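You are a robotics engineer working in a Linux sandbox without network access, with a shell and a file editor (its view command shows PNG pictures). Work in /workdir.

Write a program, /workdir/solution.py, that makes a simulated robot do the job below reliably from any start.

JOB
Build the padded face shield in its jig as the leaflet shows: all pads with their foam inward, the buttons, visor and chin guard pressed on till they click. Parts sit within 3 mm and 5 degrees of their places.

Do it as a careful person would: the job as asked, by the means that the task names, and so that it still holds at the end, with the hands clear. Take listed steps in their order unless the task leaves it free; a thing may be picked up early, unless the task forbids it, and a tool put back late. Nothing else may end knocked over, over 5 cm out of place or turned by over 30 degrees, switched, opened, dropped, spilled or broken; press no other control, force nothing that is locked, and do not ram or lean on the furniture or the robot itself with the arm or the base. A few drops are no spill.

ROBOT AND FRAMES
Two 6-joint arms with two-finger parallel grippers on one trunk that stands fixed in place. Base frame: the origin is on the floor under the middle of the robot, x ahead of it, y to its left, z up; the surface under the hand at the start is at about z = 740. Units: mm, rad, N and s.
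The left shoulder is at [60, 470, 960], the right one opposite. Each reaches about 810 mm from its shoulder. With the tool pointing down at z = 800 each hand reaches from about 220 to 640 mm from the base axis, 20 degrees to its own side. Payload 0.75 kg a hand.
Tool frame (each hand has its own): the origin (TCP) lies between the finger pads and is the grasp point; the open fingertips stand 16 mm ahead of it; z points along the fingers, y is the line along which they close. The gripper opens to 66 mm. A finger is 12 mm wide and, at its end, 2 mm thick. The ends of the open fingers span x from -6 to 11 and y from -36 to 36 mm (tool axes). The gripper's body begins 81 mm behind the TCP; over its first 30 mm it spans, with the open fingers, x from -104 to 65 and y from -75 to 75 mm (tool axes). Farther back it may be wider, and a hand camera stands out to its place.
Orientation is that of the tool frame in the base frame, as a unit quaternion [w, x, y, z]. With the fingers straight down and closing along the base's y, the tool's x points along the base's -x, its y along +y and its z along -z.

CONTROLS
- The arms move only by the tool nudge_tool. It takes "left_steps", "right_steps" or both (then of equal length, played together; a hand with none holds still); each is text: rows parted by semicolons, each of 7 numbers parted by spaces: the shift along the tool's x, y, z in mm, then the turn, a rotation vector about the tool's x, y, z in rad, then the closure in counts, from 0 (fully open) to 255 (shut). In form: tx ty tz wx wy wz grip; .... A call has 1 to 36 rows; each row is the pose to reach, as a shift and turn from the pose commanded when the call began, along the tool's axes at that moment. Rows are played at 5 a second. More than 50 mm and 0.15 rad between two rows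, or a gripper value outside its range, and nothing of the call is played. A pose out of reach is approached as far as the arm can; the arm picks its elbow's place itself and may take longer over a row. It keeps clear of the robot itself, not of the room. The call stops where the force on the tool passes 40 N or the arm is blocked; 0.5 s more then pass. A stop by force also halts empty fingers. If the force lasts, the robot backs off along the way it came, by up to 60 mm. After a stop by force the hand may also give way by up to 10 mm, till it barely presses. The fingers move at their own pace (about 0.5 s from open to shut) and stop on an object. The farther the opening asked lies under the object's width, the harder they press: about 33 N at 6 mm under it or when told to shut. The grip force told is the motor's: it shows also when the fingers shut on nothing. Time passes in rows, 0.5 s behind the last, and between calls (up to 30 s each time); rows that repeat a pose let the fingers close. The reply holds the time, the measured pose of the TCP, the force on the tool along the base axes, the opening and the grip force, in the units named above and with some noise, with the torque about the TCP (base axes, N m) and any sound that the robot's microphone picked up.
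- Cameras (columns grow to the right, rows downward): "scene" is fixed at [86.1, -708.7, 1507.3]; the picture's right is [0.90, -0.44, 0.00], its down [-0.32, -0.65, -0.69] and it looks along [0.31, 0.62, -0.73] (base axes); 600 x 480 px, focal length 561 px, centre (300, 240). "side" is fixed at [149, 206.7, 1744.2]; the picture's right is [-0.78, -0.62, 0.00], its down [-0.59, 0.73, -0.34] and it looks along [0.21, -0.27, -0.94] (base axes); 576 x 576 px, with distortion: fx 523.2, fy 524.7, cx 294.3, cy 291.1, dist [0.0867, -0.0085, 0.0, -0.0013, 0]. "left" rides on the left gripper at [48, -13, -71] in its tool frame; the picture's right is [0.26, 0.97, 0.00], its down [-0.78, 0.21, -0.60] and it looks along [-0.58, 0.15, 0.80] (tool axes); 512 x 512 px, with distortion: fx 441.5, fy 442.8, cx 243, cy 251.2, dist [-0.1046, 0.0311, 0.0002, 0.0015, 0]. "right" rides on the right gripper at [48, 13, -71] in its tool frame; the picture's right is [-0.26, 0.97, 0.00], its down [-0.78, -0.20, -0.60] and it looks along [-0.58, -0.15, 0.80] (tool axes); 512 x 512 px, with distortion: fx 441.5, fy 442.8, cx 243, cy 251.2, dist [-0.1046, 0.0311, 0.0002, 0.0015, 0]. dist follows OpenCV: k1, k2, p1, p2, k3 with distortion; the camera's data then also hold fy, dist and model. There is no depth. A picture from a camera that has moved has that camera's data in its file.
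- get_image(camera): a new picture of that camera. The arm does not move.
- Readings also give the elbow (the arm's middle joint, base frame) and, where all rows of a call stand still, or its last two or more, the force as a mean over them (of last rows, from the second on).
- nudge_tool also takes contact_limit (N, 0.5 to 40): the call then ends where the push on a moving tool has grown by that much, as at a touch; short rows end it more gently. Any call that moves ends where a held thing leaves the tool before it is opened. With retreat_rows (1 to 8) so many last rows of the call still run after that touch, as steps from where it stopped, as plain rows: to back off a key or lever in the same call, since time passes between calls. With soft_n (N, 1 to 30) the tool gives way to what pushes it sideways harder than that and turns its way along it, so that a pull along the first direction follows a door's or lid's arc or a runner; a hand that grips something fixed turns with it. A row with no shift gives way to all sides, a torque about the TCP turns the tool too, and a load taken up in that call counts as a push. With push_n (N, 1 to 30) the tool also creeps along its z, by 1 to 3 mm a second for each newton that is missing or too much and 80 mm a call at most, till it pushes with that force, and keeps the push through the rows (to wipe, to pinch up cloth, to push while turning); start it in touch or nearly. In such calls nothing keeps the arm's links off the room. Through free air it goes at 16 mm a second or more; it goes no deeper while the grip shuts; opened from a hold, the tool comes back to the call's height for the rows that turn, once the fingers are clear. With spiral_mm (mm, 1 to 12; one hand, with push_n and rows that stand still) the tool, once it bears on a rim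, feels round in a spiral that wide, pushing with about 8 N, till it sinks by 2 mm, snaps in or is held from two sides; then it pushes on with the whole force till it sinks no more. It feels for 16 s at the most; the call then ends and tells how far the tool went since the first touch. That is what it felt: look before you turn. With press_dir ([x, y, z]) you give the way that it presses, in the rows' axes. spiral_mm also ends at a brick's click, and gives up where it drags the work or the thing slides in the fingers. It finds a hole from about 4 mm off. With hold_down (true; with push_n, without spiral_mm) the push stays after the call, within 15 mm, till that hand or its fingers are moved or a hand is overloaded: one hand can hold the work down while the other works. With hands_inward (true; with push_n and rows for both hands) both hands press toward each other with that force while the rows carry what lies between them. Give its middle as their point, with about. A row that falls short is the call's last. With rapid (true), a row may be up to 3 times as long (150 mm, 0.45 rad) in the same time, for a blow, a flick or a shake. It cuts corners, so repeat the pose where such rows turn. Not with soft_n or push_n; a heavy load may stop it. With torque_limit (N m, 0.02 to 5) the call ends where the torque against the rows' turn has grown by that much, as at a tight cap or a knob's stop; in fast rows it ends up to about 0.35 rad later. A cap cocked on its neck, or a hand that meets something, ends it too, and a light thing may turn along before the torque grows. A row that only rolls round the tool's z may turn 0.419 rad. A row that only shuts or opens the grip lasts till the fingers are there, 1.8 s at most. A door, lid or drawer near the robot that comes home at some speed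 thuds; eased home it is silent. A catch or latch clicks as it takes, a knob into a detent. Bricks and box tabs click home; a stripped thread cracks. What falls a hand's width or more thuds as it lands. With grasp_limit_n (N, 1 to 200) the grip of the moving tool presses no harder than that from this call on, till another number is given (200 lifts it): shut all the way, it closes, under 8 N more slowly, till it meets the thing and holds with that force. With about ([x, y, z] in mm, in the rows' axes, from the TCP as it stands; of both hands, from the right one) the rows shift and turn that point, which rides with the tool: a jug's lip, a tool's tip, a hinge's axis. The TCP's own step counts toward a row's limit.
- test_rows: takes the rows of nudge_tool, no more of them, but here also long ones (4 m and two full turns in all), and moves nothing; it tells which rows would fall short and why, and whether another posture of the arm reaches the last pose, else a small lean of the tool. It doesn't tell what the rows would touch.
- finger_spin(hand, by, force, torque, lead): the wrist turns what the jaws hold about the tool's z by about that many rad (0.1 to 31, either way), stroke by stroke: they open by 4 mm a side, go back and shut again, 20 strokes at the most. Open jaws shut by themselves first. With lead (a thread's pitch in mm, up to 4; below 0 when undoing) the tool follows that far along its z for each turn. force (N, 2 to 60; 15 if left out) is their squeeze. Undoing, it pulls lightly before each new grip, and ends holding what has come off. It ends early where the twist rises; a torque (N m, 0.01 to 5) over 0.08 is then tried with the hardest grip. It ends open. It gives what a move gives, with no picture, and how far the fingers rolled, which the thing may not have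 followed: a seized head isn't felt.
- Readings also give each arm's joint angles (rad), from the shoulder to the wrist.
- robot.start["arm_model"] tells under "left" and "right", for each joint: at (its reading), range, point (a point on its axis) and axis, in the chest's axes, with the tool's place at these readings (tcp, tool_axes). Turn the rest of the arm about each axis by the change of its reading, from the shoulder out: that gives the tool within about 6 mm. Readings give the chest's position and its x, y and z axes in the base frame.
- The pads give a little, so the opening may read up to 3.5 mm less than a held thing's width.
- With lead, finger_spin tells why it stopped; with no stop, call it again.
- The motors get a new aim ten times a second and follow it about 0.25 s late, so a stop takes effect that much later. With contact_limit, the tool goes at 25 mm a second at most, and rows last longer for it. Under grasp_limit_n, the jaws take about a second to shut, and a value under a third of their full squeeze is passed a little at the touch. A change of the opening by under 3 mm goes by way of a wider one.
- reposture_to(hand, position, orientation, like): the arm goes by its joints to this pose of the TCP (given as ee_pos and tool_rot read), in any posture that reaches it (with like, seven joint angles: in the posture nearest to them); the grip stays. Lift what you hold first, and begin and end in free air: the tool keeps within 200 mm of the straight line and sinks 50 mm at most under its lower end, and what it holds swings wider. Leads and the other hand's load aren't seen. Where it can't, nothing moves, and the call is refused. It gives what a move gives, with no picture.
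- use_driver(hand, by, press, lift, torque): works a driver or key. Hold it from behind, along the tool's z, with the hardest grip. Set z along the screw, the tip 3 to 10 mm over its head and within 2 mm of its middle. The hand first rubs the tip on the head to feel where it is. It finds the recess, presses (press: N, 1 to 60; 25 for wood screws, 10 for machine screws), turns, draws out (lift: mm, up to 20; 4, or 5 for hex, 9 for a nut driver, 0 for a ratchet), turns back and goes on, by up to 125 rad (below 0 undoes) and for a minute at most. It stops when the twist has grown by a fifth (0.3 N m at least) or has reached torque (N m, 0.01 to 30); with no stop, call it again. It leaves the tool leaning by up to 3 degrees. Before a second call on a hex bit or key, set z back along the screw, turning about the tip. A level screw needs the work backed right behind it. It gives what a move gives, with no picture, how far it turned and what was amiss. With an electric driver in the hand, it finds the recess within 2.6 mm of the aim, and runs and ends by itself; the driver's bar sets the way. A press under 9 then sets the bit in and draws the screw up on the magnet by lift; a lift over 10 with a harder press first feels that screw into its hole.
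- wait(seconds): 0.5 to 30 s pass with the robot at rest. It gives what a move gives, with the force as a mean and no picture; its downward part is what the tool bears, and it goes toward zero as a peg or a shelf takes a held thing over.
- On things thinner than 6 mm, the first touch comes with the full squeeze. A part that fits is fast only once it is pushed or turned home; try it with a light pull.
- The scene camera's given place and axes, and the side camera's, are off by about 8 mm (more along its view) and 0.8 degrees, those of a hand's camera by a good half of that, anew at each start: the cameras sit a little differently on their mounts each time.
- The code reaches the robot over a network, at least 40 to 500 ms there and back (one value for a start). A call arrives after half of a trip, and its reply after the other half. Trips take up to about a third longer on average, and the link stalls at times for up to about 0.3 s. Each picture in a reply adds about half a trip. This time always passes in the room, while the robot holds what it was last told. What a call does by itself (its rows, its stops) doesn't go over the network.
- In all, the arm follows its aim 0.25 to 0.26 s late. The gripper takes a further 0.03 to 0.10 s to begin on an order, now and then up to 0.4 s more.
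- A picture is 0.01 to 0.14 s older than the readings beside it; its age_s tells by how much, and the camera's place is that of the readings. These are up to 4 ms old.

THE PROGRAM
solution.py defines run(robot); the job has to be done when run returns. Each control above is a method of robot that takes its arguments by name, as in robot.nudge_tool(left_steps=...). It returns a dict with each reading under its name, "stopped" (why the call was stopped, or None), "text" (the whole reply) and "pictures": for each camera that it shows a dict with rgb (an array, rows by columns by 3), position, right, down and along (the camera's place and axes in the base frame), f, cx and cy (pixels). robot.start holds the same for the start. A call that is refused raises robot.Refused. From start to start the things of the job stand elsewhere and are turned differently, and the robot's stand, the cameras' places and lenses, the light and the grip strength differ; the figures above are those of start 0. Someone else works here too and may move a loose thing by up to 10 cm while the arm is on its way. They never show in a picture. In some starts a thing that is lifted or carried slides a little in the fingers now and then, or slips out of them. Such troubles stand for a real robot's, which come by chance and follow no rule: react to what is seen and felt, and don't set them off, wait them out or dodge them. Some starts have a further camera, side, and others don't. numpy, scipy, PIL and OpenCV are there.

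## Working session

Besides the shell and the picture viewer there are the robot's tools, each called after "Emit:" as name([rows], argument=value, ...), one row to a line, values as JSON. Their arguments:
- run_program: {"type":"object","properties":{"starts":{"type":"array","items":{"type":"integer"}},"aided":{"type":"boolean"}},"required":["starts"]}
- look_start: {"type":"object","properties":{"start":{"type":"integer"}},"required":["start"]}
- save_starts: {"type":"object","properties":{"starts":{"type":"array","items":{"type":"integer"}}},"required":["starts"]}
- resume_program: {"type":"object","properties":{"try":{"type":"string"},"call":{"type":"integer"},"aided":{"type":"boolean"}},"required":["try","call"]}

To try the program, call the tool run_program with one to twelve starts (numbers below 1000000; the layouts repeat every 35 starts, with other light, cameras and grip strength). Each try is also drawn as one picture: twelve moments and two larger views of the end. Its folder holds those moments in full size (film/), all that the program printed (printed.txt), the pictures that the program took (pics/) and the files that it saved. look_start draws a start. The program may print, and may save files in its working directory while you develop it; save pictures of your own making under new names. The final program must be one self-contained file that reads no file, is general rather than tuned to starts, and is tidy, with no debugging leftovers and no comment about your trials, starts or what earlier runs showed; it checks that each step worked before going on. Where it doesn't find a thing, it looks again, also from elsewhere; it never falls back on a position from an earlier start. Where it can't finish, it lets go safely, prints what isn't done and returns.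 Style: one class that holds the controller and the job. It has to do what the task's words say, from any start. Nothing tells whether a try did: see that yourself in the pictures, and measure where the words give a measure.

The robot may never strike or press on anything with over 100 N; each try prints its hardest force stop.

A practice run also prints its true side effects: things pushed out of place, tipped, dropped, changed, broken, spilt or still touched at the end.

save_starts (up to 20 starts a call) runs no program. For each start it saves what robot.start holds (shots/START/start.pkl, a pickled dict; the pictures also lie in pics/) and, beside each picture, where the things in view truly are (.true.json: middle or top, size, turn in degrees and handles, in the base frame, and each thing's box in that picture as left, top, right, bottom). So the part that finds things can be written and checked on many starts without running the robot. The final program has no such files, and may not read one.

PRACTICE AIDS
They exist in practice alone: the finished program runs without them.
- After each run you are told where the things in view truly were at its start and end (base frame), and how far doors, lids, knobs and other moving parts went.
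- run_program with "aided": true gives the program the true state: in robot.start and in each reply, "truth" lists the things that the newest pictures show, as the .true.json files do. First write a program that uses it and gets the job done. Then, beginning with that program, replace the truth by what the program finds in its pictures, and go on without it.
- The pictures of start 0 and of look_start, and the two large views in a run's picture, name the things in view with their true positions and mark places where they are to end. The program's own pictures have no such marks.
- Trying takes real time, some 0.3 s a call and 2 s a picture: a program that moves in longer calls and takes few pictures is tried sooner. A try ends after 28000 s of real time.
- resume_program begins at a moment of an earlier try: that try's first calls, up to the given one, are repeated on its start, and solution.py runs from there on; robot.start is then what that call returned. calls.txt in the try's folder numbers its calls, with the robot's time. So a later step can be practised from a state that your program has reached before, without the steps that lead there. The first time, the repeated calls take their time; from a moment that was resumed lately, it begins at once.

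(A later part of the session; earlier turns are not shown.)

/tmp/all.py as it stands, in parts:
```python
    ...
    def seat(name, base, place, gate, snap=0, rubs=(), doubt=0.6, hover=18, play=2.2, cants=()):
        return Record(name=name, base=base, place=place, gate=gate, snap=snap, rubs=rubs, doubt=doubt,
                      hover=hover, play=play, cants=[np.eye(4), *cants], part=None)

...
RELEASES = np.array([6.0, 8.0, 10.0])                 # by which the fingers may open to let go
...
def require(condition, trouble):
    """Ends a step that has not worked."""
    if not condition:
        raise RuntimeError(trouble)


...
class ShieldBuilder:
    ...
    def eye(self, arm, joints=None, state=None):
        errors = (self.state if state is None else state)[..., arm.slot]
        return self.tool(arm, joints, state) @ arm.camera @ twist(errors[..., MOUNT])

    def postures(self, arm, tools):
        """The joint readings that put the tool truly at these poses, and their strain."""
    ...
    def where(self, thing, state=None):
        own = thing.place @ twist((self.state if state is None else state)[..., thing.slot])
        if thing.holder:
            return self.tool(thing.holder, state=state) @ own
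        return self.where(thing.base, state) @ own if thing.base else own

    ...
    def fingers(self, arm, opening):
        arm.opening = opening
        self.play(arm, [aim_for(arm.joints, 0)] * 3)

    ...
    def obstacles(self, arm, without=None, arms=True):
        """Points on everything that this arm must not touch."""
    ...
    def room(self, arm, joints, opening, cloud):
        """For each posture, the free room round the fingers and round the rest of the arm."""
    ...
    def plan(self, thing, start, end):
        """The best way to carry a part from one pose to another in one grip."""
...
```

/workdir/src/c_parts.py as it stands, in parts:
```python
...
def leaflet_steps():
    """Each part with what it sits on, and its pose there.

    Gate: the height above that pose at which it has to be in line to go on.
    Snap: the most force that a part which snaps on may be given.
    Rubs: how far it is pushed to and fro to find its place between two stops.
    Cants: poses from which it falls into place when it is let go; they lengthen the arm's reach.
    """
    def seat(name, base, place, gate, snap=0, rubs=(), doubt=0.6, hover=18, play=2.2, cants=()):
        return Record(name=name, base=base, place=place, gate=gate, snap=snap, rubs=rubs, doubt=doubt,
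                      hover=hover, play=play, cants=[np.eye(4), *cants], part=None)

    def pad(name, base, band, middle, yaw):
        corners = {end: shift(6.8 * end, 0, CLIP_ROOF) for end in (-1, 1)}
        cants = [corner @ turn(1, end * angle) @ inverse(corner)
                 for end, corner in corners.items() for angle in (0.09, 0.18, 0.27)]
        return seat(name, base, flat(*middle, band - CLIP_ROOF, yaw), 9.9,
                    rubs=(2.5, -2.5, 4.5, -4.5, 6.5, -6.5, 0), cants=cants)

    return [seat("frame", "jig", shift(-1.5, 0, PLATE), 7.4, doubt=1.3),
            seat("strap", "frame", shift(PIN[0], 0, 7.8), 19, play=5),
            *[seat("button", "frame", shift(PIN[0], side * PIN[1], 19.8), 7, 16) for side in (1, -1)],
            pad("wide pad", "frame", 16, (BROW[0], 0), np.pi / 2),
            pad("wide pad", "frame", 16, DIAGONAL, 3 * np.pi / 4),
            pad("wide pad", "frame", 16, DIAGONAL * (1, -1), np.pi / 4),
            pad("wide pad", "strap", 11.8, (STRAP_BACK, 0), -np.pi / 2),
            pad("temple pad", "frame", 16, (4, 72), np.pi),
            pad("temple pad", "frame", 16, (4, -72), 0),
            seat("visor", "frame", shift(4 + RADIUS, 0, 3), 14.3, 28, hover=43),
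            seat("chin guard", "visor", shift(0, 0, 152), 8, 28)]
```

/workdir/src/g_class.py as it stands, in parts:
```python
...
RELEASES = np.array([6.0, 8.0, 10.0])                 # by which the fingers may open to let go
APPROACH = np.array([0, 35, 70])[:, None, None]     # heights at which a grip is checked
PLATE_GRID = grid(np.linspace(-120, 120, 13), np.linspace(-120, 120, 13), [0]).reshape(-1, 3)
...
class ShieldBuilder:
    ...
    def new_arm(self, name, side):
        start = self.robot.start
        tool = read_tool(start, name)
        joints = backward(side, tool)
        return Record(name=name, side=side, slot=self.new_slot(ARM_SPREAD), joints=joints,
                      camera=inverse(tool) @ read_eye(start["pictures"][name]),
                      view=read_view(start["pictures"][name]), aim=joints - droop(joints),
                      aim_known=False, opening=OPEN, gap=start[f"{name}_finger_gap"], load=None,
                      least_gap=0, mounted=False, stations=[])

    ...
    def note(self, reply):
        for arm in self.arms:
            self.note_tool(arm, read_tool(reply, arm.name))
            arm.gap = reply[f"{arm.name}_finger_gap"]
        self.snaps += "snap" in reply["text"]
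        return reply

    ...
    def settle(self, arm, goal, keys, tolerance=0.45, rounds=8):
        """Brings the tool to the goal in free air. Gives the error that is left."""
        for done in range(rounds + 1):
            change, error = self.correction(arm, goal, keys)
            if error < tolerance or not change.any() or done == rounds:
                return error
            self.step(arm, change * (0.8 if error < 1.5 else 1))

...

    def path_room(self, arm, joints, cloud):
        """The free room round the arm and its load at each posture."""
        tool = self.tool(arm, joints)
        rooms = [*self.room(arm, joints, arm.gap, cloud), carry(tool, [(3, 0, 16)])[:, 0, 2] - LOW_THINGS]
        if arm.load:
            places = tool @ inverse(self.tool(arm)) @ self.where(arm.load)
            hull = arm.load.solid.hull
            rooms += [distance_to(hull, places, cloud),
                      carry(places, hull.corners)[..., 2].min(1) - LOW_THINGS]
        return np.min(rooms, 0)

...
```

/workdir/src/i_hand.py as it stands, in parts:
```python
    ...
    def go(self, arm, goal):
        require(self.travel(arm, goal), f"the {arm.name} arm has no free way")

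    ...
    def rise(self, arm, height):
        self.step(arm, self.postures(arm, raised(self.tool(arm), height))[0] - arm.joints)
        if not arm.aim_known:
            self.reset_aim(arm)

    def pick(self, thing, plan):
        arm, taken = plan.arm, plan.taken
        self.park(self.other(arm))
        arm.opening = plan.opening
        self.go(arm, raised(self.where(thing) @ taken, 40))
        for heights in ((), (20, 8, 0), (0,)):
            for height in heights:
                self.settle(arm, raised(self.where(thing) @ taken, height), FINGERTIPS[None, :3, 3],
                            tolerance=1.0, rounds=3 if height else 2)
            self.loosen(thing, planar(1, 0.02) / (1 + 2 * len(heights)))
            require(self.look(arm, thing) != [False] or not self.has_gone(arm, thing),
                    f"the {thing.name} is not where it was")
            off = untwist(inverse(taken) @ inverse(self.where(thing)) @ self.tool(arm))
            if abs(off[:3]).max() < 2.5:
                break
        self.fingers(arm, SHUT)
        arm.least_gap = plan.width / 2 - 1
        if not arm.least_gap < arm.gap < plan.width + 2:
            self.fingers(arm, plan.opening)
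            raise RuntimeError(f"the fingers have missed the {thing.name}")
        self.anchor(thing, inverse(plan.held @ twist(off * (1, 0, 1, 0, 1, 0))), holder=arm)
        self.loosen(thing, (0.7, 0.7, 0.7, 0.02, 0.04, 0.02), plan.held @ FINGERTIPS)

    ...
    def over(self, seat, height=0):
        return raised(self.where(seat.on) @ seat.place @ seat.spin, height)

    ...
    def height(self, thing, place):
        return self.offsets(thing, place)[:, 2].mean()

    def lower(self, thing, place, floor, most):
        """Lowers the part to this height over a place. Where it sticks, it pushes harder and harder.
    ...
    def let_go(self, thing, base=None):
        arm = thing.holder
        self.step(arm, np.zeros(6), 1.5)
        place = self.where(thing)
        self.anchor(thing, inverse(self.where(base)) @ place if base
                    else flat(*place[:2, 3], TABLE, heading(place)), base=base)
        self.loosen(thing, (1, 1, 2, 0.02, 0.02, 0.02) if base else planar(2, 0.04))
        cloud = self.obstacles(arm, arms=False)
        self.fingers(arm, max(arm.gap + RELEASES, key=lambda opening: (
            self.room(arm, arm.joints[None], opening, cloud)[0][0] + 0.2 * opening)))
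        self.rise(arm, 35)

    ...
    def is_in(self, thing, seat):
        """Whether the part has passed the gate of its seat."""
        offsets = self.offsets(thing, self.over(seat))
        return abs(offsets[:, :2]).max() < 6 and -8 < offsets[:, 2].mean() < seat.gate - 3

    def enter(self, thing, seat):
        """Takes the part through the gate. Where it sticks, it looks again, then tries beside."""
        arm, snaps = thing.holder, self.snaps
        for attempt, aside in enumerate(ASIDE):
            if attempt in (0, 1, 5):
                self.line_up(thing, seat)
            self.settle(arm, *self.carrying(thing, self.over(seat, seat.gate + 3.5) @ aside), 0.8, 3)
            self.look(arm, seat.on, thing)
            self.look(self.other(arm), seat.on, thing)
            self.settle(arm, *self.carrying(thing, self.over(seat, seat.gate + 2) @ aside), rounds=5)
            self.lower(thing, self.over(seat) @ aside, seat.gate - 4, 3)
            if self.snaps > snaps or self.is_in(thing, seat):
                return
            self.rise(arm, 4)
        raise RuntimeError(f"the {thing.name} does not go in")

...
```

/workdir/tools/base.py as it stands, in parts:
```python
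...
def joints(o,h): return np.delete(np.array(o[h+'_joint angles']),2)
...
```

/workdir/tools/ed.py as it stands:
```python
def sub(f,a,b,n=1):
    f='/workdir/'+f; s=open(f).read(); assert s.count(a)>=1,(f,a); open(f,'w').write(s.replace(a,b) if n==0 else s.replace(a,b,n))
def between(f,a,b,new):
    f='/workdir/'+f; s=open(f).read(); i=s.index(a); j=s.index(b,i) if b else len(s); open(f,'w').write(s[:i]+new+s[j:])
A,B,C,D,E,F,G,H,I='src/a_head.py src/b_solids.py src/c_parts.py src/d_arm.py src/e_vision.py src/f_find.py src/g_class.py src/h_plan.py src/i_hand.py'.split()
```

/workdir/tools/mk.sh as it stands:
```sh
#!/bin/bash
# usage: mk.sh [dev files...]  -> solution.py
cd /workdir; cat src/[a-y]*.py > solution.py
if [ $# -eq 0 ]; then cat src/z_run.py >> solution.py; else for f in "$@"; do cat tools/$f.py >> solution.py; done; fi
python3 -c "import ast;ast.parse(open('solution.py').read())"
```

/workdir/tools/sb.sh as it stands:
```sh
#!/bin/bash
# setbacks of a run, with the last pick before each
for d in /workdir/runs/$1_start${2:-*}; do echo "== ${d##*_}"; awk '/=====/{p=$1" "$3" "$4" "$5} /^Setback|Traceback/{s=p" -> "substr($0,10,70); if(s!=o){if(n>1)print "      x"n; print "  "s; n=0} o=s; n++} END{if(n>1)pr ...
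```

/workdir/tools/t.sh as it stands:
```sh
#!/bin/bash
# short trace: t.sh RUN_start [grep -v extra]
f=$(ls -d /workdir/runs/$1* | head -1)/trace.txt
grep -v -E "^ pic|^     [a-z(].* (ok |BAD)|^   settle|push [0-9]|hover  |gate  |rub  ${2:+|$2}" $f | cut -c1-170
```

```bash
cd /workdir && python3 - <<'E'
exec(open('/workdir/tools/ed.py').read())
S='src/h_survey.py'; J='src/j_job.py'
sub(G,"""APPROACH = np""","""WIDER = np.array([0.0, 5.0, 10.0])                    # by which they may open more than a grip needs
BEARING = 20.0                    # an upward force that is more than the joints' friction
APPROACH = np""")
sub(G,"""                      least_gap=0, mounted""","""                      least_gap=0, push=0, mounted""")
sub(G,"""            arm.gap = reply[f"{arm.name}_finger_gap"]
""","""            arm.gap = reply[f"{arm.name}_finger_gap"]
            arm.push = reply[f"{arm.name}_contact_force"][2]
""")
sub(G,"""            if error < tolerance or not change.any() or done == rounds:""","""            if error < tolerance or not change.any() or done == rounds or arm.push > BEARING:""")
sub(G,"""    def path_room(self""","""    def roomiest(self, arm, joints, openings):
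        \"\"\"The opening that leaves the fingers most room in this posture.\"\"\"
        cloud = self.obstacles(arm, arms=False)
        return max(openings, key=lambda opening: (
            self.room(arm, joints[None], opening, cloud)[0][0] + 0.2 * opening))

    def path_room(self""")
sub(I,"""        arm.opening = plan.opening
        self.go(""","""        opening = arm.opening = self.roomiest(arm, self.postures(arm, self.where(thing) @ taken)[0],
                                              plan.opening + WIDER)
        self.go(""")
sub(I,"""        for heights in ((), (20, 8, 0), (0,)):""","""        for heights in ((), (20, 10, 4, 0), (0,)):""")
sub(I,"""rounds=3 if height else 2)
""","""rounds=3 if height > 5 else 2)
                require(arm.push < BEARING, f"the fingers have landed on the {thing.name}")
""")
sub(I,"self.fingers(arm, plan.opening)\n","self.fingers(arm, opening)\n")
between(I,"        cloud = self.obstacles(arm, arms=False)\n        self.fingers(arm, max(","        self.rise(arm, 35)","        self.fingers(arm, self.roomiest(arm, arm.joints, arm.gap + RELEASES))\n")
sub(C,"""    Snap: the most""","""    Inside: the height below which it cannot be resting on the gate any more.
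    Snap: the most""")
sub(C,"""snap=0, rubs=(), doubt=0.6, hover=18, play=2.2, cants=()):
        return Record(name=name, base=base, place=place, gate=gate, snap=snap, rubs=rubs, doubt=doubt,
                      hover=hover, play=play, cants=[np.eye(4), *cants], part=None)""","""snap=0, rubs=(), doubt=0.6, hover=18, play=2.2, cants=()):
        return Record(name=name, base=base, place=place, gate=gate, inside=min(gate - 3, 11.3),
                      snap=snap, rubs=rubs, doubt=doubt, hover=hover, play=play,
                      cants=[np.eye(4), *cants], part=None)""")
sub(C,"19.8), 7, 16)","19.8), 7, 13)"); sub(C,"14.3, 28, hover","14.3, 16, hover"); sub(C,"152), 8, 28)","152), 8, 16)")
sub(I,"offsets[:, 2].mean() < seat.gate - 3","offsets[:, 2].mean() < seat.inside")
sub(I,"""            self.lower(thing, self.over(seat) @ aside, seat.gate - 4, 3)
            if self.snaps > snaps or self.is_in(thing, seat):
                return
            self.rise(arm, 4)
""","""            self.lower(thing, self.over(seat) @ aside, seat.inside - 1, 3)
            if self.snaps == snaps and self.height(thing, self.over(seat)) < seat.gate - 3:
                self.lower(thing, self.over(seat), seat.inside - 1, 3)
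            if self.snaps > snaps or self.is_in(thing, seat):
                return
            self.rise(arm, max(4, seat.gate + 2 - self.height(thing, self.over(seat))))
""")
E
tools/mk.sh dev x11; grep -n "def pick" -A26 src/i_hand.py
```

```text
18:    def pick(self, thing, plan):
19-        arm, taken = plan.arm, plan.taken
20-        self.park(self.other(arm))
21-        opening = arm.opening = self.roomiest(arm, self.postures(arm, self.where(thing) @ taken)[0],
22-                                              plan.opening + WIDER)
23-        self.go(arm, raised(self.where(thing) @ taken, 40))
24-        for heights in ((), (20, 10, 4, 0), (0,)):
25-            for height in heights:
26-                self.settle(arm, raised(self.where(thing) @ taken, height), FINGERTIPS[None, :3, 3],
27-                            tolerance=1.0, rounds=3 if height > 5 else 2)
28-                require(arm.push < BEARING, f"the fingers have landed on the {thing.name}")
29-            self.loosen(thing, planar(1, 0.02) / (1 + 2 * len(heights)))
30-            require(self.look(arm, thing) != [False] or not self.has_gone(arm, thing),
31-                    f"the {thing.name} is not where it was")
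32-            off = untwist(inverse(taken) @ inverse(self.where(thing)) @ self.tool(arm))
33-            if abs(off[:3]).max() < 2.5:
34-                break
35-        self.fingers(arm, SHUT)
36-        arm.least_gap = plan.width / 2 - 1
37-        if not arm.least_gap < arm.gap < plan.width + 2:
38-            self.fingers(arm, opening)
39-            raise RuntimeError(f"the fingers have missed the {thing.name}")
40-        self.anchor(thing, inverse(plan.held @ twist(off * (1, 0, 1, 0, 1, 0))), holder=arm)
41-        self.loosen(thing, (0.7, 0.7, 0.7, 0.02, 0.04, 0.02), plan.held @ FINGERTIPS)
42-
43-    def lift(self, thing):
44-        self.rise(thing.holder, 30)
```

Emit:
run_program(starts=[122,103,120,128,117,102,131,119,126,134])

```text
start 122: the program ran to its end; ended at 1187 s after 708 calls; force stops 0; side effects: none; picture: runs/033_start122/film.png
truly, at the start (base frame, mm): shield frame middle [327.0, 263.0, 753.0], turned 19.0 degrees; back strap middle [611.0, 297.0, 747.0], turned -174.0 degrees; wide pad middle [215.0, -247.0, 749.0], turned 4.0 degrees; wide pad middle [585.0, -45.0, 749.0], turned 52.0 degrees; wide pad middle [240.0, -469.0, 749.0], turned 20.0 degrees; wide pad middle [291.0, -203.0, 749.0], turned -90.0 degrees; temple pad middle [222.0, -149.0, 749.0], turned 2.0 degrees; temple pad middle [497.0, -171.0, 749.0], turned 13.0 degrees; strap button middle [429.0, -220.0, 746.0], turned 61.0 degrees; strap button middle [470.0, -251.0, 746.0], turned 162.0 degrees; shield visor middle [670.0, -293.0, 820.0], turned 166.0 degrees; chin guard middle [351.0, -362.0, 747.0], turned -154.0 degrees
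truly, at the end (base frame, mm): shield frame middle [426.0, -21.0, 761.0], turned -91.0 degrees; back strap middle [327.0, -20.0, 763.0], turned -91.0 degrees; wide pad middle [482.0, -23.0, 759.0], turned -91.0 degrees; wide pad middle [461.0, -70.0, 759.0], turned -136.0 degrees; wide pad middle [310.0, -20.0, 763.0], turned 89.0 degrees; wide pad middle [463.0, 26.0, 759.0], turned -46.0 degrees; temple pad middle [413.0, -88.0, 759.0], turned 179.0 degrees; temple pad middle [415.0, 46.0, 759.0], turned -1.0 degrees; strap button middle [342.0, -92.0, 775.0], turned 68.0 degrees; strap button middle [344.0, 52.0, 775.0], turned -27.0 degrees; shield visor middle [480.0, -22.0, 831.0], turned -90.0 degrees; chin guard middle [500.0, -22.0, 911.0], turned -90.0 degrees; clip packet middle [360.0, -580.0, 751.0], turned -95.0 degrees; ear saver bundle middle [270.0, -630.0, 750.0], turned -86.0 degrees; elastic roll middle [360.0, -680.0, 750.0], turned -90.0 degrees; pad packet middle [460.0, -640.0, 751.0], turned -95.0 degrees
calls 708 pics 171 cpu 199 setbacks 0 stuck 3 The face shield is built.

start 103: the program ran to its end; ended at 1447 s after 906 calls; force stops 0; side effects: none; picture: runs/033_start103/film.png
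truly, at the start (base frame, mm): shield frame middle [279.0, 355.0, 753.0], turned -175.0 degrees; back strap middle [503.0, 382.0, 747.0], turned -109.0 degrees; wide pad middle [277.0, -361.0, 749.0], turned -105.0 degrees; wide pad middle [304.0, -199.0, 749.0], turned -64.0 degrees; wide pad middle [205.0, -347.0, 749.0], turned 144.0 degrees; wide pad middle [219.0, -176.0, 749.0], turned -150.0 degrees; temple pad middle [517.0, 60.0, 749.0], turned 3.0 degrees; temple pad middle [386.0, -145.0, 749.0], turned 53.0 degrees; strap button middle [418.0, 320.0, 746.0], turned -22.0 degrees; strap button middle [326.0, -139.0, 746.0], turned -112.0 degrees; shield visor middle [533.0, -102.0, 820.0], turned -161.0 degrees; chin guard middle [410.0, -345.0, 747.0], turned 128.0 degrees
truly, at the end (base frame, mm): shield frame middle [376.0, 128.0, 761.0], turned -91.0 degrees; back strap middle [277.0, 130.0, 763.0], turned -91.0 degrees; wide pad middle [412.0, 80.0, 759.0], turned -136.0 degrees; wide pad middle [433.0, 127.0, 759.0], turned -91.0 degrees; wide pad middle [414.0, 175.0, 759.0], turned -46.0 degrees; wide pad middle [260.0, 131.0, 763.0], turned 89.0 degrees; temple pad middle [368.0, 196.0, 759.0], turned -1.0 degrees; temple pad middle [365.0, 62.0, 759.0], turned 179.0 degrees; strap button middle [295.0, 202.0, 775.0], turned -41.0 degrees; strap button middle [292.0, 58.0, 775.0], turned 136.0 degrees; shield visor middle [431.0, 127.0, 831.0], turned -91.0 degrees; chin guard middle [450.0, 127.0, 911.0], turned -91.0 degrees; clip packet middle [310.0, -430.0, 751.0], turned -95.0 degrees; elastic roll middle [310.0, -530.0, 750.0], turned -90.0 degrees; ear saver bundle middle [220.0, -480.0, 750.0], turned -86.0 degrees; pad packet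 middle [410.0, -490.0, 751.0], turned -95.0 degrees
calls 906 pics 210 cpu 263 setbacks 2 stuck 8 The face shield is built.

start 120: the program ran to its end; ended at 1240 s after 670 calls; force stops 0; side effects: none; picture: runs/033_start120/film.png
truly, at the start (base frame, mm): shield frame middle [330.0, 434.0, 753.0], turned 108.0 degrees; back strap middle [521.0, 289.0, 747.0], turned 69.0 degrees; wide pad middle [241.0, 187.0, 749.0], turned 46.0 degrees; wide pad middle [436.0, -123.0, 749.0], turned 96.0 degrees; wide pad middle [298.0, -355.0, 749.0], turned 26.0 degrees; wide pad middle [222.0, -40.0, 749.0], turned -150.0 degrees; temple pad middle [233.0, -209.0, 749.0], turned 136.0 degrees; temple pad middle [241.0, 134.0, 749.0], turned 169.0 degrees; strap button middle [278.0, -39.0, 746.0], turned 124.0 degrees; strap button middle [299.0, 237.0, 746.0], turned -91.0 degrees; shield visor middle [585.0, -272.0, 820.0], turned 65.0 degrees; chin guard middle [286.0, -221.0, 747.0], turned -94.0 degrees
truly, at the end (base frame, mm): shield frame middle [426.0, 80.0, 761.0], turned -90.0 degrees; back strap middle [327.0, 79.0, 763.0], turned -90.0 degrees; wide pad middle [463.0, 128.0, 759.0], turned -45.0 degrees; wide pad middle [463.0, 33.0, 759.0], turned -135.0 degrees; wide pad middle [310.0, 80.0, 763.0], turned 90.0 degrees; wide pad middle [483.0, 80.0, 759.0], turned -90.0 degrees; temple pad middle [416.0, 13.0, 759.0], turned -180.0 degrees; temple pad middle [415.0, 147.0, 759.0], turned 0.0 degrees; strap button middle [343.0, 151.0, 775.0], turned 136.0 degrees; strap button middle [344.0, 7.0, 775.0], turned -151.0 degrees; shield visor middle [481.0, 80.0, 831.0], turned -90.0 degrees; chin guard middle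 [500.0, 80.0, 911.0], turned -90.0 degrees; ear saver bundle middle [270.0, -530.0, 750.0], turned -86.0 degrees; clip packet middle [360.0, -480.0, 751.0], turned -95.0 degrees; elastic roll middle [360.0, -580.0, 750.0], turned -90.0 degrees; pad packet middle [460.0, -540.0, 751.0], turned -95.0 degrees
calls 670 pics 157 cpu 179 setbacks 0 stuck 0 The face shield is built.

start 128: the program ran to its end; ended at 966 s after 697 calls; force stops 0; side effects: none; picture: runs/033_start128/film.png
truly, at the start (base frame, mm): shield frame middle [331.0, 260.0, 753.0], turned 63.0 degrees; back strap middle [522.0, 242.0, 747.0], turned -108.0 degrees; wide pad middle [501.0, -176.0, 749.0], turned -31.0 degrees; wide pad middle [258.0, -225.0, 749.0], turned -69.0 degrees; wide pad middle [255.0, -503.0, 749.0], turned -95.0 degrees; wide pad middle [232.0, -321.0, 749.0], turned -128.0 degrees; temple pad middle [534.0, -308.0, 749.0], turned 90.0 degrees; temple pad middle [601.0, -353.0, 749.0], turned 77.0 degrees; strap button middle [219.0, 25.0, 746.0], turned 10.0 degrees; strap button middle [416.0, -274.0, 746.0], turned 15.0 degrees; shield visor middle [592.0, -85.0, 820.0], turned -90.0 degrees; chin guard middle [369.0, -386.0, 747.0], turned -115.0 degrees; leaflet middle [752.0, 39.0, 873.0], turned -92.0 degrees
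truly, at the end (base frame, mm): shield frame middle [426.0, -21.0, 761.0], turned -91.0 degrees; back strap middle [327.0, -20.0, 763.0], turned -91.0 degrees; wide pad middle [463.0, 26.0, 759.0], turned -46.0 degrees; wide pad middle [482.0, -23.0, 759.0], turned -91.0 degrees; wide pad middle [462.0, -69.0, 759.0], turned -136.0 degrees; wide pad middle [310.0, -19.0, 763.0], turned 89.0 degrees; temple pad middle [414.0, -88.0, 759.0], turned 179.0 degrees; temple pad middle [416.0, 46.0, 759.0], turned -1.0 degrees; strap button middle [342.0, -92.0, 775.0], turned 105.0 degrees; strap button middle [345.0, 52.0, 775.0], turned -58.0 degrees; shield visor middle [480.0, -22.0, 831.0], turned -91.0 degrees; chin guard middle [500.0, -23.0, 911.0], turned -91.0 degrees; clip packet middle [360.0, -580.0, 751.0], turned -95.0 degrees; ear saver bundle middle [270.0, -630.0, 750.0], turned -86.0 degrees; elastic roll middle [360.0, -680.0, 750.0], turned -90.0 degrees; pad packet middle [460.0, -640.0, 751.0], turned -95.0 degrees
calls 697 pics 166 cpu 189 setbacks 0 stuck 4 The face shield is built.

start 117: the program ran to its end; ended at 969 s after 671 calls; force stops 0; side effects: none; picture: runs/033_start117/film.png
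truly, at the start (base frame, mm): shield frame middle [376.0, 287.0, 753.0], turned 56.0 degrees; back strap middle [586.0, 279.0, 747.0], turned 72.0 degrees; wide pad middle [399.0, -258.0, 749.0], turned -107.0 degrees; wide pad middle [590.0, -391.0, 749.0], turned 176.0 degrees; wide pad middle [233.0, -408.0, 749.0], turned -164.0 degrees; wide pad middle [294.0, -321.0, 749.0], turned 145.0 degrees; temple pad middle [258.0, -146.0, 749.0], turned 6.0 degrees; temple pad middle [273.0, -104.0, 749.0], turned -115.0 degrees; strap button middle [599.0, -48.0, 746.0], turned -150.0 degrees; strap button middle [292.0, -271.0, 746.0], turned -28.0 degrees; shield visor middle [530.0, -238.0, 820.0], turned 147.0 degrees; chin guard middle [452.0, -358.0, 747.0], turned -2.0 degrees
truly, at the end (base frame, mm): shield frame middle [426.0, -19.0, 761.0], turned -90.0 degrees; back strap middle [327.0, -20.0, 763.0], turned -90.0 degrees; wide pad middle [463.0, -66.0, 759.0], turned -135.0 degrees; wide pad middle [482.0, -18.0, 759.0], turned -90.0 degrees; wide pad middle [310.0, -20.0, 763.0], turned 90.0 degrees; wide pad middle [462.0, 29.0, 759.0], turned -45.0 degrees; temple pad middle [414.0, 48.0, 759.0], turned 0.0 degrees; temple pad middle [416.0, -86.0, 759.0], turned -180.0 degrees; strap button middle [344.0, -92.0, 775.0], turned 158.0 degrees; strap button middle [342.0, 52.0, 775.0], turned -138.0 degrees; shield visor middle [480.0, -19.0, 831.0], turned -89.0 degrees; chin guard middle [500.0, -19.0, 911.0], turned -89.0 degrees; clip packet middle [360.0, -580.0, 751.0], turned -95.0 degrees; ear saver bundle middle [270.0, -630.0, 750.0], turned -86.0 degrees; elastic roll middle [360.0, -680.0, 750.0], turned -90.0 degrees; pad packet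 middle [460.0, -640.0, 751.0], turned -95.0 degrees
calls 671 pics 150 cpu 175 setbacks 3 stuck 4 The face shield is built.

start 102: the program ran to its end; ended at 1126 s after 689 calls; force stops 0; side effects: none; picture: runs/033_start102/film.png
truly, at the start (base frame, mm): shield frame middle [331.0, 418.0, 753.0], turned 88.0 degrees; back strap middle [484.0, 335.0, 747.0], turned -106.0 degrees; wide pad middle [324.0, 276.0, 749.0], turned 38.0 degrees; wide pad middle [261.0, -429.0, 749.0], turned 83.0 degrees; wide pad middle [234.0, -325.0, 749.0], turned -78.0 degrees; wide pad middle [248.0, 54.0, 749.0], turned 33.0 degrees; temple pad middle [562.0, 68.0, 749.0], turned 76.0 degrees; temple pad middle [342.0, -179.0, 749.0], turned 172.0 degrees; strap button middle [477.0, -84.0, 746.0], turned 12.0 degrees; strap button middle [385.0, -101.0, 746.0], turned -67.0 degrees; shield visor middle [598.0, -223.0, 820.0], turned 30.0 degrees; chin guard middle [417.0, -271.0, 747.0], turned 132.0 degrees
truly, at the end (base frame, mm): shield frame middle [426.0, 81.0, 761.0], turned -89.0 degrees; back strap middle [327.0, 79.0, 763.0], turned -89.0 degrees; wide pad middle [483.0, 82.0, 759.0], turned -89.0 degrees; wide pad middle [464.0, 35.0, 759.0], turned -134.0 degrees; wide pad middle [310.0, 80.0, 763.0], turned 91.0 degrees; wide pad middle [462.0, 129.0, 759.0], turned -44.0 degrees; temple pad middle [415.0, 148.0, 759.0], turned 1.0 degrees; temple pad middle [417.0, 14.0, 759.0], turned -179.0 degrees; strap button middle [345.0, 7.0, 775.0], turned 21.0 degrees; strap button middle [342.0, 151.0, 775.0], turned -165.0 degrees; shield visor middle [480.0, 82.0, 831.0], turned -89.0 degrees; chin guard middle [500.0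, 82.0, 911.0], turned -89.0 degrees; clip packet middle [360.0, -480.0, 751.0], turned -95.0 degrees; ear saver bundle middle [270.0, -530.0, 750.0], turned -86.0 degrees; elastic roll middle [360.0, -580.0, 750.0], turned -90.0 degrees; pad packet middle [460.0, -540.0, 751.0], turned -95.0 degrees
calls 689 pics 158 cpu 164 setbacks 5 stuck 2 The face shield is built.

start 131: the program ran to its end; ended at 967 s after 751 calls; force stops 0; side effects: none; picture: runs/033_start131/film.png
truly, at the start (base frame, mm): shield frame middle [361.0, 237.0, 753.0], turned -119.0 degrees; back strap middle [651.0, 292.0, 747.0], turned 6.0 degrees; wide pad middle [289.0, 0.0, 749.0], turned 116.0 degrees; wide pad middle [386.0, -459.0, 749.0], turned -24.0 degrees; wide pad middle [296.0, -480.0, 749.0], turned 179.0 degrees; wide pad middle [569.0, -427.0, 749.0], turned 62.0 degrees; temple pad middle [467.0, -474.0, 749.0], turned -25.0 degrees; temple pad middle [363.0, -257.0, 749.0], turned -131.0 degrees; strap button middle [287.0, -172.0, 746.0], turned -105.0 degrees; strap button middle [279.0, -135.0, 746.0], turned -98.0 degrees; shield visor middle [585.0, -333.0, 820.0], turned 18.0 degrees; chin guard middle [571.0, -228.0, 747.0], turned -178.0 degrees; clip packet middle [410.0, -630.0, 751.0], turned -95.0 degrees; ear saver bundle middle [320.0, -680.0, 750.0], turned -86.0 degrees
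truly, at the end (base frame, mm): shield frame middle [476.0, -71.0, 761.0], turned -91.0 degrees; back strap middle [377.0, -70.0, 763.0], turned -90.0 degrees; wide pad middle [513.0, -118.0, 759.0], turned -136.0 degrees; wide pad middle [532.0, -72.0, 759.0], turned -91.0 degrees; wide pad middle [513.0, -24.0, 759.0], turned -46.0 degrees; wide pad middle [360.0, -71.0, 763.0], turned 90.0 degrees; temple pad middle [464.0, -138.0, 759.0], turned 179.0 degrees; temple pad middle [466.0, -4.0, 759.0], turned -1.0 degrees; strap button middle [392.0, -142.0, 775.0], turned -128.0 degrees; strap button middle [394.0, 2.0, 775.0], turned 85.0 degrees; shield visor middle [530.0, -72.0, 831.0], turned -90.0 degrees; chin guard middle [550.0, -72.0, 911.0], turned -90.0 degrees; clip packet middle [410.0, -630.0, 751.0], turned -95.0 degrees; ear saver bundle middle [320.0, -680.0, 750.0], turned -86.0 degrees; elastic roll middle [410.0, -730.0, 750.0], turned -90.0 degrees; pad packet middle [510.0, -690.0, 751.0], turned -95.0 degrees
calls 751 pics 167 cpu 183 setbacks 0 stuck 7 The face shield is built.

start 119: the program ran to its end; ended at 1089 s after 718 calls; force stops 0; side effects: none; picture: runs/033_start119/film.png
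truly, at the start (base frame, mm): shield frame middle [446.0, 391.0, 753.0], turned -101.0 degrees; back strap middle [631.0, 298.0, 747.0], turned -117.0 degrees; wide pad middle [325.0, 50.0, 749.0], turned -102.0 degrees; wide pad middle [306.0, -362.0, 749.0], turned -165.0 degrees; wide pad middle [322.0, -413.0, 749.0], turned -31.0 degrees; wide pad middle [377.0, -66.0, 749.0], turned -20.0 degrees; temple pad middle [459.0, -364.0, 749.0], turned 85.0 degrees; temple pad middle [510.0, -408.0, 749.0], turned -71.0 degrees; strap button middle [349.0, -133.0, 746.0], turned -9.0 degrees; strap button middle [427.0, -122.0, 746.0], turned 58.0 degrees; shield visor middle [700.0, -174.0, 820.0], turned -155.0 degrees; chin guard middle [499.0, -196.0, 747.0], turned -109.0 degrees; clip packet middle [460.0, -480.0, 751.0], turned -95.0 degrees; ear saver bundle middle [370.0, -530.0, 750.0], turned -86.0 degrees
truly, at the end (base frame, mm): shield frame middle [525.0, 81.0, 761.0], turned -89.0 degrees; back strap middle [426.0, 80.0, 763.0], turned -89.0 degrees; wide pad middle [562.0, 129.0, 759.0], turned -44.0 degrees; wide pad middle [562.0, 34.0, 759.0], turned -134.0 degrees; wide pad middle [409.0, 80.0, 763.0], turned 91.0 degrees; wide pad middle [582.0, 83.0, 759.0], turned -89.0 degrees; temple pad middle [514.0, 148.0, 759.0], turned 1.0 degrees; temple pad middle [515.0, 14.0, 759.0], turned -179.0 degrees; strap button middle [442.0, 152.0, 775.0], turned -88.0 degrees; strap button middle [444.0, 8.0, 775.0], turned -18.0 degrees; shield visor middle [580.0, 82.0, 831.0], turned -89.0 degrees; chin guard middle [599.0, 82.0, 911.0], turned -89.0 degrees; ear saver bundle middle [370.0, -530.0, 750.0], turned -86.0 degrees; clip packet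 middle [460.0, -480.0, 751.0], turned -95.0 degrees; elastic roll middle [460.0, -580.0, 750.0], turned -90.0 degrees; pad packet middle [560.0, -540.0, 751.0], turned -95.0 degrees
calls 718 pics 158 cpu 216 setbacks 0 stuck 1 The face shield is built.

start 126: the program ran to its end; ended at 1083 s after 708 calls; force stops 0; side effects: none; picture: runs/033_start126/film.png
truly, at the start (base frame, mm): shield frame middle [485.0, 401.0, 753.0], turned 130.0 degrees; back strap middle [742.0, 384.0, 747.0], turned -66.0 degrees; wide pad middle [315.0, -196.0, 749.0], turned -116.0 degrees; wide pad middle [432.0, -254.0, 749.0], turned 72.0 degrees; wide pad middle [523.0, -64.0, 749.0], turned -23.0 degrees; wide pad middle [481.0, -184.0, 749.0], turned 127.0 degrees; temple pad middle [389.0, 229.0, 749.0], turned 130.0 degrees; temple pad middle [492.0, -279.0, 749.0], turned -93.0 degrees; strap button middle [391.0, -158.0, 746.0], turned -159.0 degrees; strap button middle [323.0, 261.0, 746.0], turned -66.0 degrees; shield visor middle [591.0, -237.0, 820.0], turned -106.0 degrees; chin guard middle [315.0, -75.0, 747.0], turned -83.0 degrees
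truly, at the end (base frame, mm): shield frame middle [525.0, 80.0, 761.0], turned -90.0 degrees; back strap middle [426.0, 80.0, 763.0], turned -91.0 degrees; wide pad middle [409.0, 81.0, 763.0], turned 89.0 degrees; wide pad middle [562.0, 126.0, 759.0], turned -45.0 degrees; wide pad middle [581.0, 79.0, 759.0], turned -90.0 degrees; wide pad middle [561.0, 32.0, 759.0], turned -135.0 degrees; temple pad middle [515.0, 147.0, 759.0], turned 0.0 degrees; temple pad middle [514.0, 13.0, 759.0], turned 180.0 degrees; strap button middle [442.0, 8.0, 775.0], turned 129.0 degrees; strap button middle [443.0, 152.0, 775.0], turned -58.0 degrees; shield visor middle [579.0, 79.0, 831.0], turned -90.0 degrees; chin guard middle [599.0, 79.0, 911.0], turned -90.0 degrees; ear saver bundle middle [370.0, -530.0, 750.0], turned -86.0 degrees; clip packet middle [460.0, -480.0, 751.0], turned -95.0 degrees; elastic roll middle [460.0, -580.0, 750.0], turned -90.0 degrees; pad packet middle [560.0, -540.0, 751.0], turned -95.0 degrees
calls 708 pics 158 cpu 182 setbacks 0 stuck 1 The face shield is built.

start 134: the program ran to its end; ended at 1389 s after 851 calls; force stops 0; side effects: none; picture: runs/033_start134/film.png
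truly, at the start (base frame, mm): shield frame middle [377.0, 310.0, 753.0], turned 6.0 degrees; back strap middle [560.0, 393.0, 747.0], turned -122.0 degrees; wide pad middle [402.0, -458.0, 749.0], turned -14.0 degrees; wide pad middle [388.0, -366.0, 749.0], turned -143.0 degrees; wide pad middle [294.0, -360.0, 749.0], turned 124.0 degrees; wide pad middle [286.0, -212.0, 749.0], turned 174.0 degrees; temple pad middle [736.0, -246.0, 749.0], turned -57.0 degrees; temple pad middle [272.0, -50.0, 749.0], turned -78.0 degrees; strap button middle [316.0, -41.0, 746.0], turned -61.0 degrees; strap button middle [308.0, -275.0, 746.0], turned 30.0 degrees; shield visor middle [494.0, -218.0, 820.0], turned 0.0 degrees; chin guard middle [400.0, -126.0, 747.0], turned 155.0 degrees; leaflet middle [757.0, 51.0, 873.0], turned -97.0 degrees; clip packet middle [410.0, -530.0, 751.0], turned -95.0 degrees
truly, at the end (base frame, mm): shield frame middle [476.0, 29.0, 761.0], turned -90.0 degrees; back strap middle [377.0, 30.0, 763.0], turned -90.0 degrees; wide pad middle [360.0, 30.0, 763.0], turned 90.0 degrees; wide pad middle [512.0, 77.0, 759.0], turned -45.0 degrees; wide pad middle [512.0, -19.0, 759.0], turned -135.0 degrees; wide pad middle [532.0, 28.0, 759.0], turned -90.0 degrees; temple pad middle [466.0, -38.0, 759.0], turned 180.0 degrees; temple pad middle [466.0, 96.0, 759.0], turned 0.0 degrees; strap button middle [393.0, 101.0, 775.0], turned 43.0 degrees; strap button middle [393.0, -43.0, 775.0], turned 96.0 degrees; shield visor middle [530.0, 29.0, 831.0], turned -90.0 degrees; chin guard middle [550.0, 29.0, 911.0], turned -90.0 degrees; ear saver bundle middle [320.0, -580.0, 750.0], turned -86.0 degrees; clip packet middle [410.0, -530.0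, 751.0], turned -95.0 degrees; elastic roll middle [410.0, -630.0, 750.0], turned -90.0 degrees; pad packet middle [510.0, -590.0, 751.0], turned -95.0 degrees
calls 851 pics 180 cpu 223 setbacks 1 stuck 8 The face shield is built.
```

```bash
cd /workdir && cp -r src old/src_r033 && tools/sb.sh 033; for d in runs/033_start*; do awk -v d=$d '/=====/{p=$3" "$4; held=0} / picked /{held=1} /pressed|Setback/{held=0} held&&/refind.*True/{print substr(d,6),p,$0} /lost its part|missed/{print substr(d,6),p,$0}' $d/trace.txt; done | cut -c1-160;  for d in runs/033_start*; do awk '/=====/{p=$3" "$4" "$5} / stuck /{n[p" "FILENAME" "k]++} /=====/{k=$1} END{for(i in n) if(n[i]>2) print n[i],i}' $d/trace.txt; done
```

```text
== start102
  #211 wide pad left -> the right arm was stopped: out of reach.
      x3
  #326 wide pad right -> the wide pad is not where it was.
  #326 wide pad right -> things are not where they were.
== start103
  #541 temple pad left -> the temple pad is not home.
  #605 temple pad left -> the temple pad is not home.
== start117
  #549 visor right cost -> the visor is not home.
  #617 chin guard right -> the chin guard is not where it was.
  #617 chin guard right -> things are not where they were.
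== start119
== start120
== start122
== start126
== start128
== start131
== start134
  #366 wide pad right -> the right arm has no free way.
033_start117 button right    #136 refind button right True (-0.3 0.1 0.7 | -0.4 -3.9 yaw -0.0)
033_start120 visor left    #597 refind visor right True (-1.7 1.3 3.3 | 0.1 0.5 yaw 0.7)
033_start126 wide pad    #247 refind wide pad right True (0.9 1.9 -0.3 | 0.2 1.6 yaw 7.7)
033_start131 visor right    #569 refind visor left True (-1.2 -1.2 3.9 | -0.4 0.2 yaw -0.8)
3 temple pad left runs/033_start103/trace.txt #663
5 strap left cost runs/033_start103/trace.txt #104
4 temple pad right runs/033_start117/trace.txt #395
3 temple pad right runs/033_start122/trace.txt #446
3 temple pad right runs/033_start128/trace.txt #484
3 visor right cost runs/033_start131/trace.txt #547
```

View /workdir/runs/033_start102/film.png

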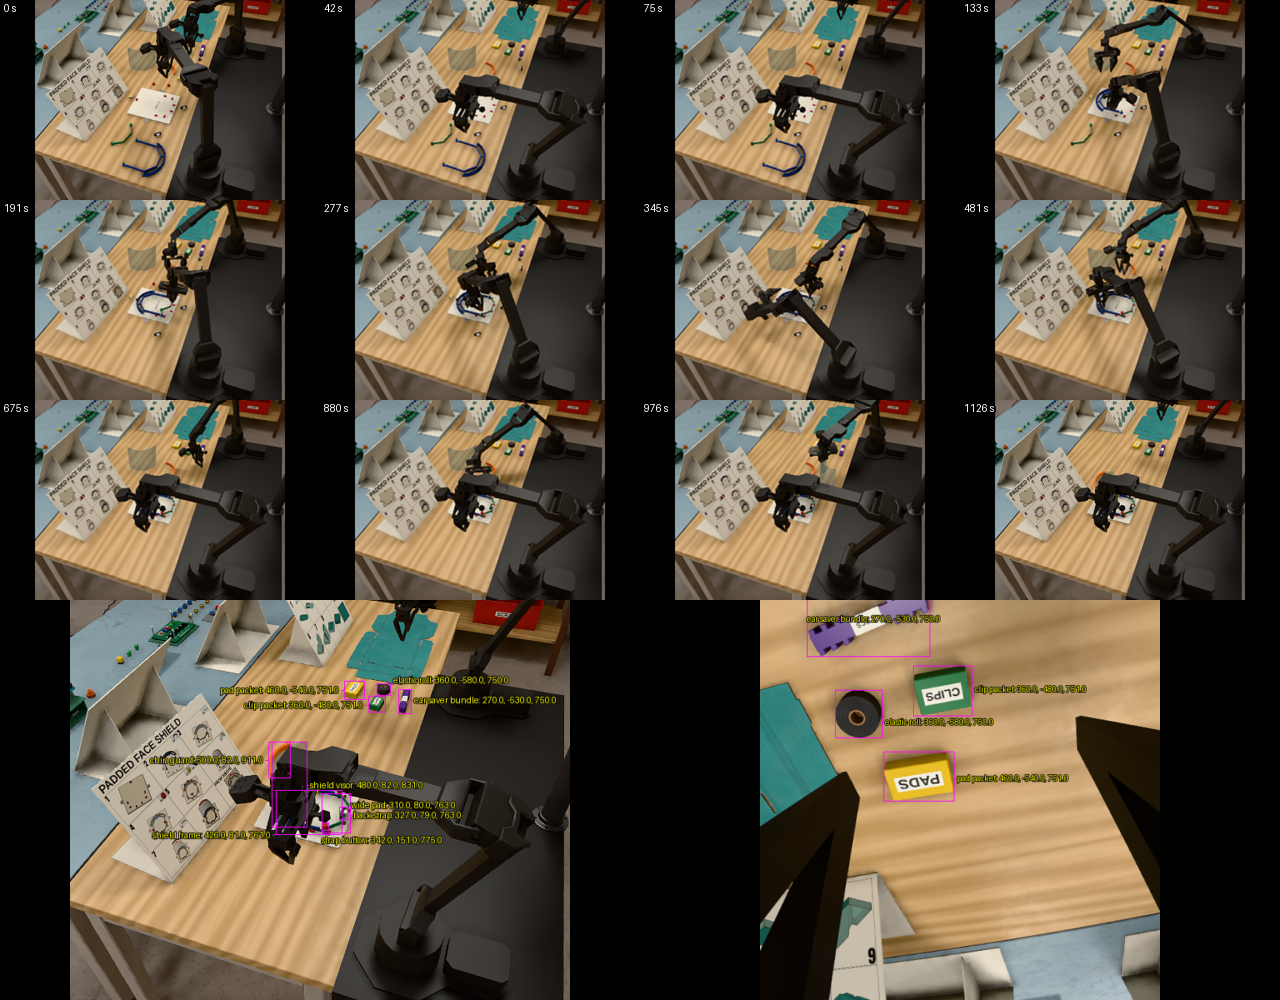

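```bash
cd /workdir && tools/t.sh 033_start102 | awk '/#211 =====/,/#326 =====/' | cut -c1-230; grep -n "out of reach" runs/033_start102/trace.txt | cut -c1-100; grep -B8 -A6 'no free way' runs/033_start134/trace.txt | cut -c1-150| grep -v '^     [a-z].* ok  share'
```

```text
   #211 ===== wide pad left cost 2.2 w 18.0 lean 7 cant 0 skew 0 [324. 280.]
   #220 picked [-0.3  0.  -0.9] gap 17.4
      lineup   #222 (197.7 166.6 21.4 | -0.6 0.6 yaw 128.6) doubt 0.80 sdz 0.7 F [ 1.4  0.4 -6.7] gap 17.4
      pressed  #245 (0.7 0.5 0.3 | -0.8 0.3 yaw -0.0) doubt 0.58 sdz 0.6 F [ 4.3 -4.6  0. ] gap 17.4
      end2     #250 (0.8 -0.3 0.7 | -2.5 -0.1 yaw 0.2) doubt 0.18 sdz 0.2
Setback: the right arm was stopped: out of reach.
Setback: the right arm was stopped: out of reach.
Setback: the right arm was stopped: out of reach.
   #262 ===== wide pad left cost 3.1 w 18.0 lean 7 cant 0 skew -0 [250.  58.]
   #275 picked [ 0.7  0.  -1. ] gap 17.1
      lineup   #277 (103.1 206.6 22.7 | 0.7 0.6 yaw 78.6) doubt 0.47 sdz 0.6 F [ 1.3 -2.9 -7.8] gap 17.1
      stuck    #296 (-1.9 -1.1 16.7 | -0.1 1.4 yaw 0.1) doubt 0.29 sdz 0.3 F [10.5 -9.3  3.6] gap 17.1
      lineup   #297 (-0.2 -1.4 19.2 | 0.0 1.0 yaw 0.0) doubt 0.33 sdz 0.3 F [-0.4 -0.2 -6.7] gap 17.1
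      pressed  #317 (-0.2 0.2 -0.0 | -1.0 -0.2 yaw -0.2) doubt 0.51 sdz 0.5 F [ 12.  -10.9   4.4] gap 17.1
      end2     #322 (-0.6 -0.6 -0.1 | -2.6 -0.3 yaw -0.1) doubt 0.23 sdz 0.2
   #326 ===== wide pad right cost 4.0 w 18.0 lean 28 cant 0 skew 0 [ 268. -428.]
490:Setback: the right arm was stopped: out of reach.
491:Setback: the right arm was stopped: out of reach.
492:Setback: the right arm was stopped: out of reach.
     wide pad BAD share 0.46 n 25 surprise 0.1 [0.  0.1 0.1] [ 0.   0.1 -0. ]
   #377 picked [ 0.7 -0.   0.8] gap 34.8
      push 0   #378 (-234.0 401.9 15.4 | 0.4 -0.2 yaw -96.9) doubt 1.22 sdz 1.0 F [ 4.9  4.6 -8.5] gap 34.8
 pic o087_r #379 (385.4 -357.8 786.0 | 0.2 41.7 yaw 126.9) gap 34.8
      lineup   #379 (-234.5 402.3 16.2 | 0.2 -0.2 yaw -97.1) doubt 1.02 sdz 0.8 F [ 4.9  4.6 -8.5] gap 34.8
      hover    #379 (-234.5 402.3 16.2 | 0.2 -0.2 yaw -97.1) doubt 1.02 sdz 0.8 F [ 4.9  4.6 -8.5] gap 34.8
Setback: the right arm has no free way.
      push 0   #381 (-233.6 401.9 37.7 | 0.4 -0.1 yaw -97.0) doubt 1.05 sdz 0.8 F [ 4.6  4.2 -7.9] gap 34.8
 pic o088_r #385 (411.2 -351.7 793.4 | -0.5 41.7 yaw -59.7) gap 34.8
```

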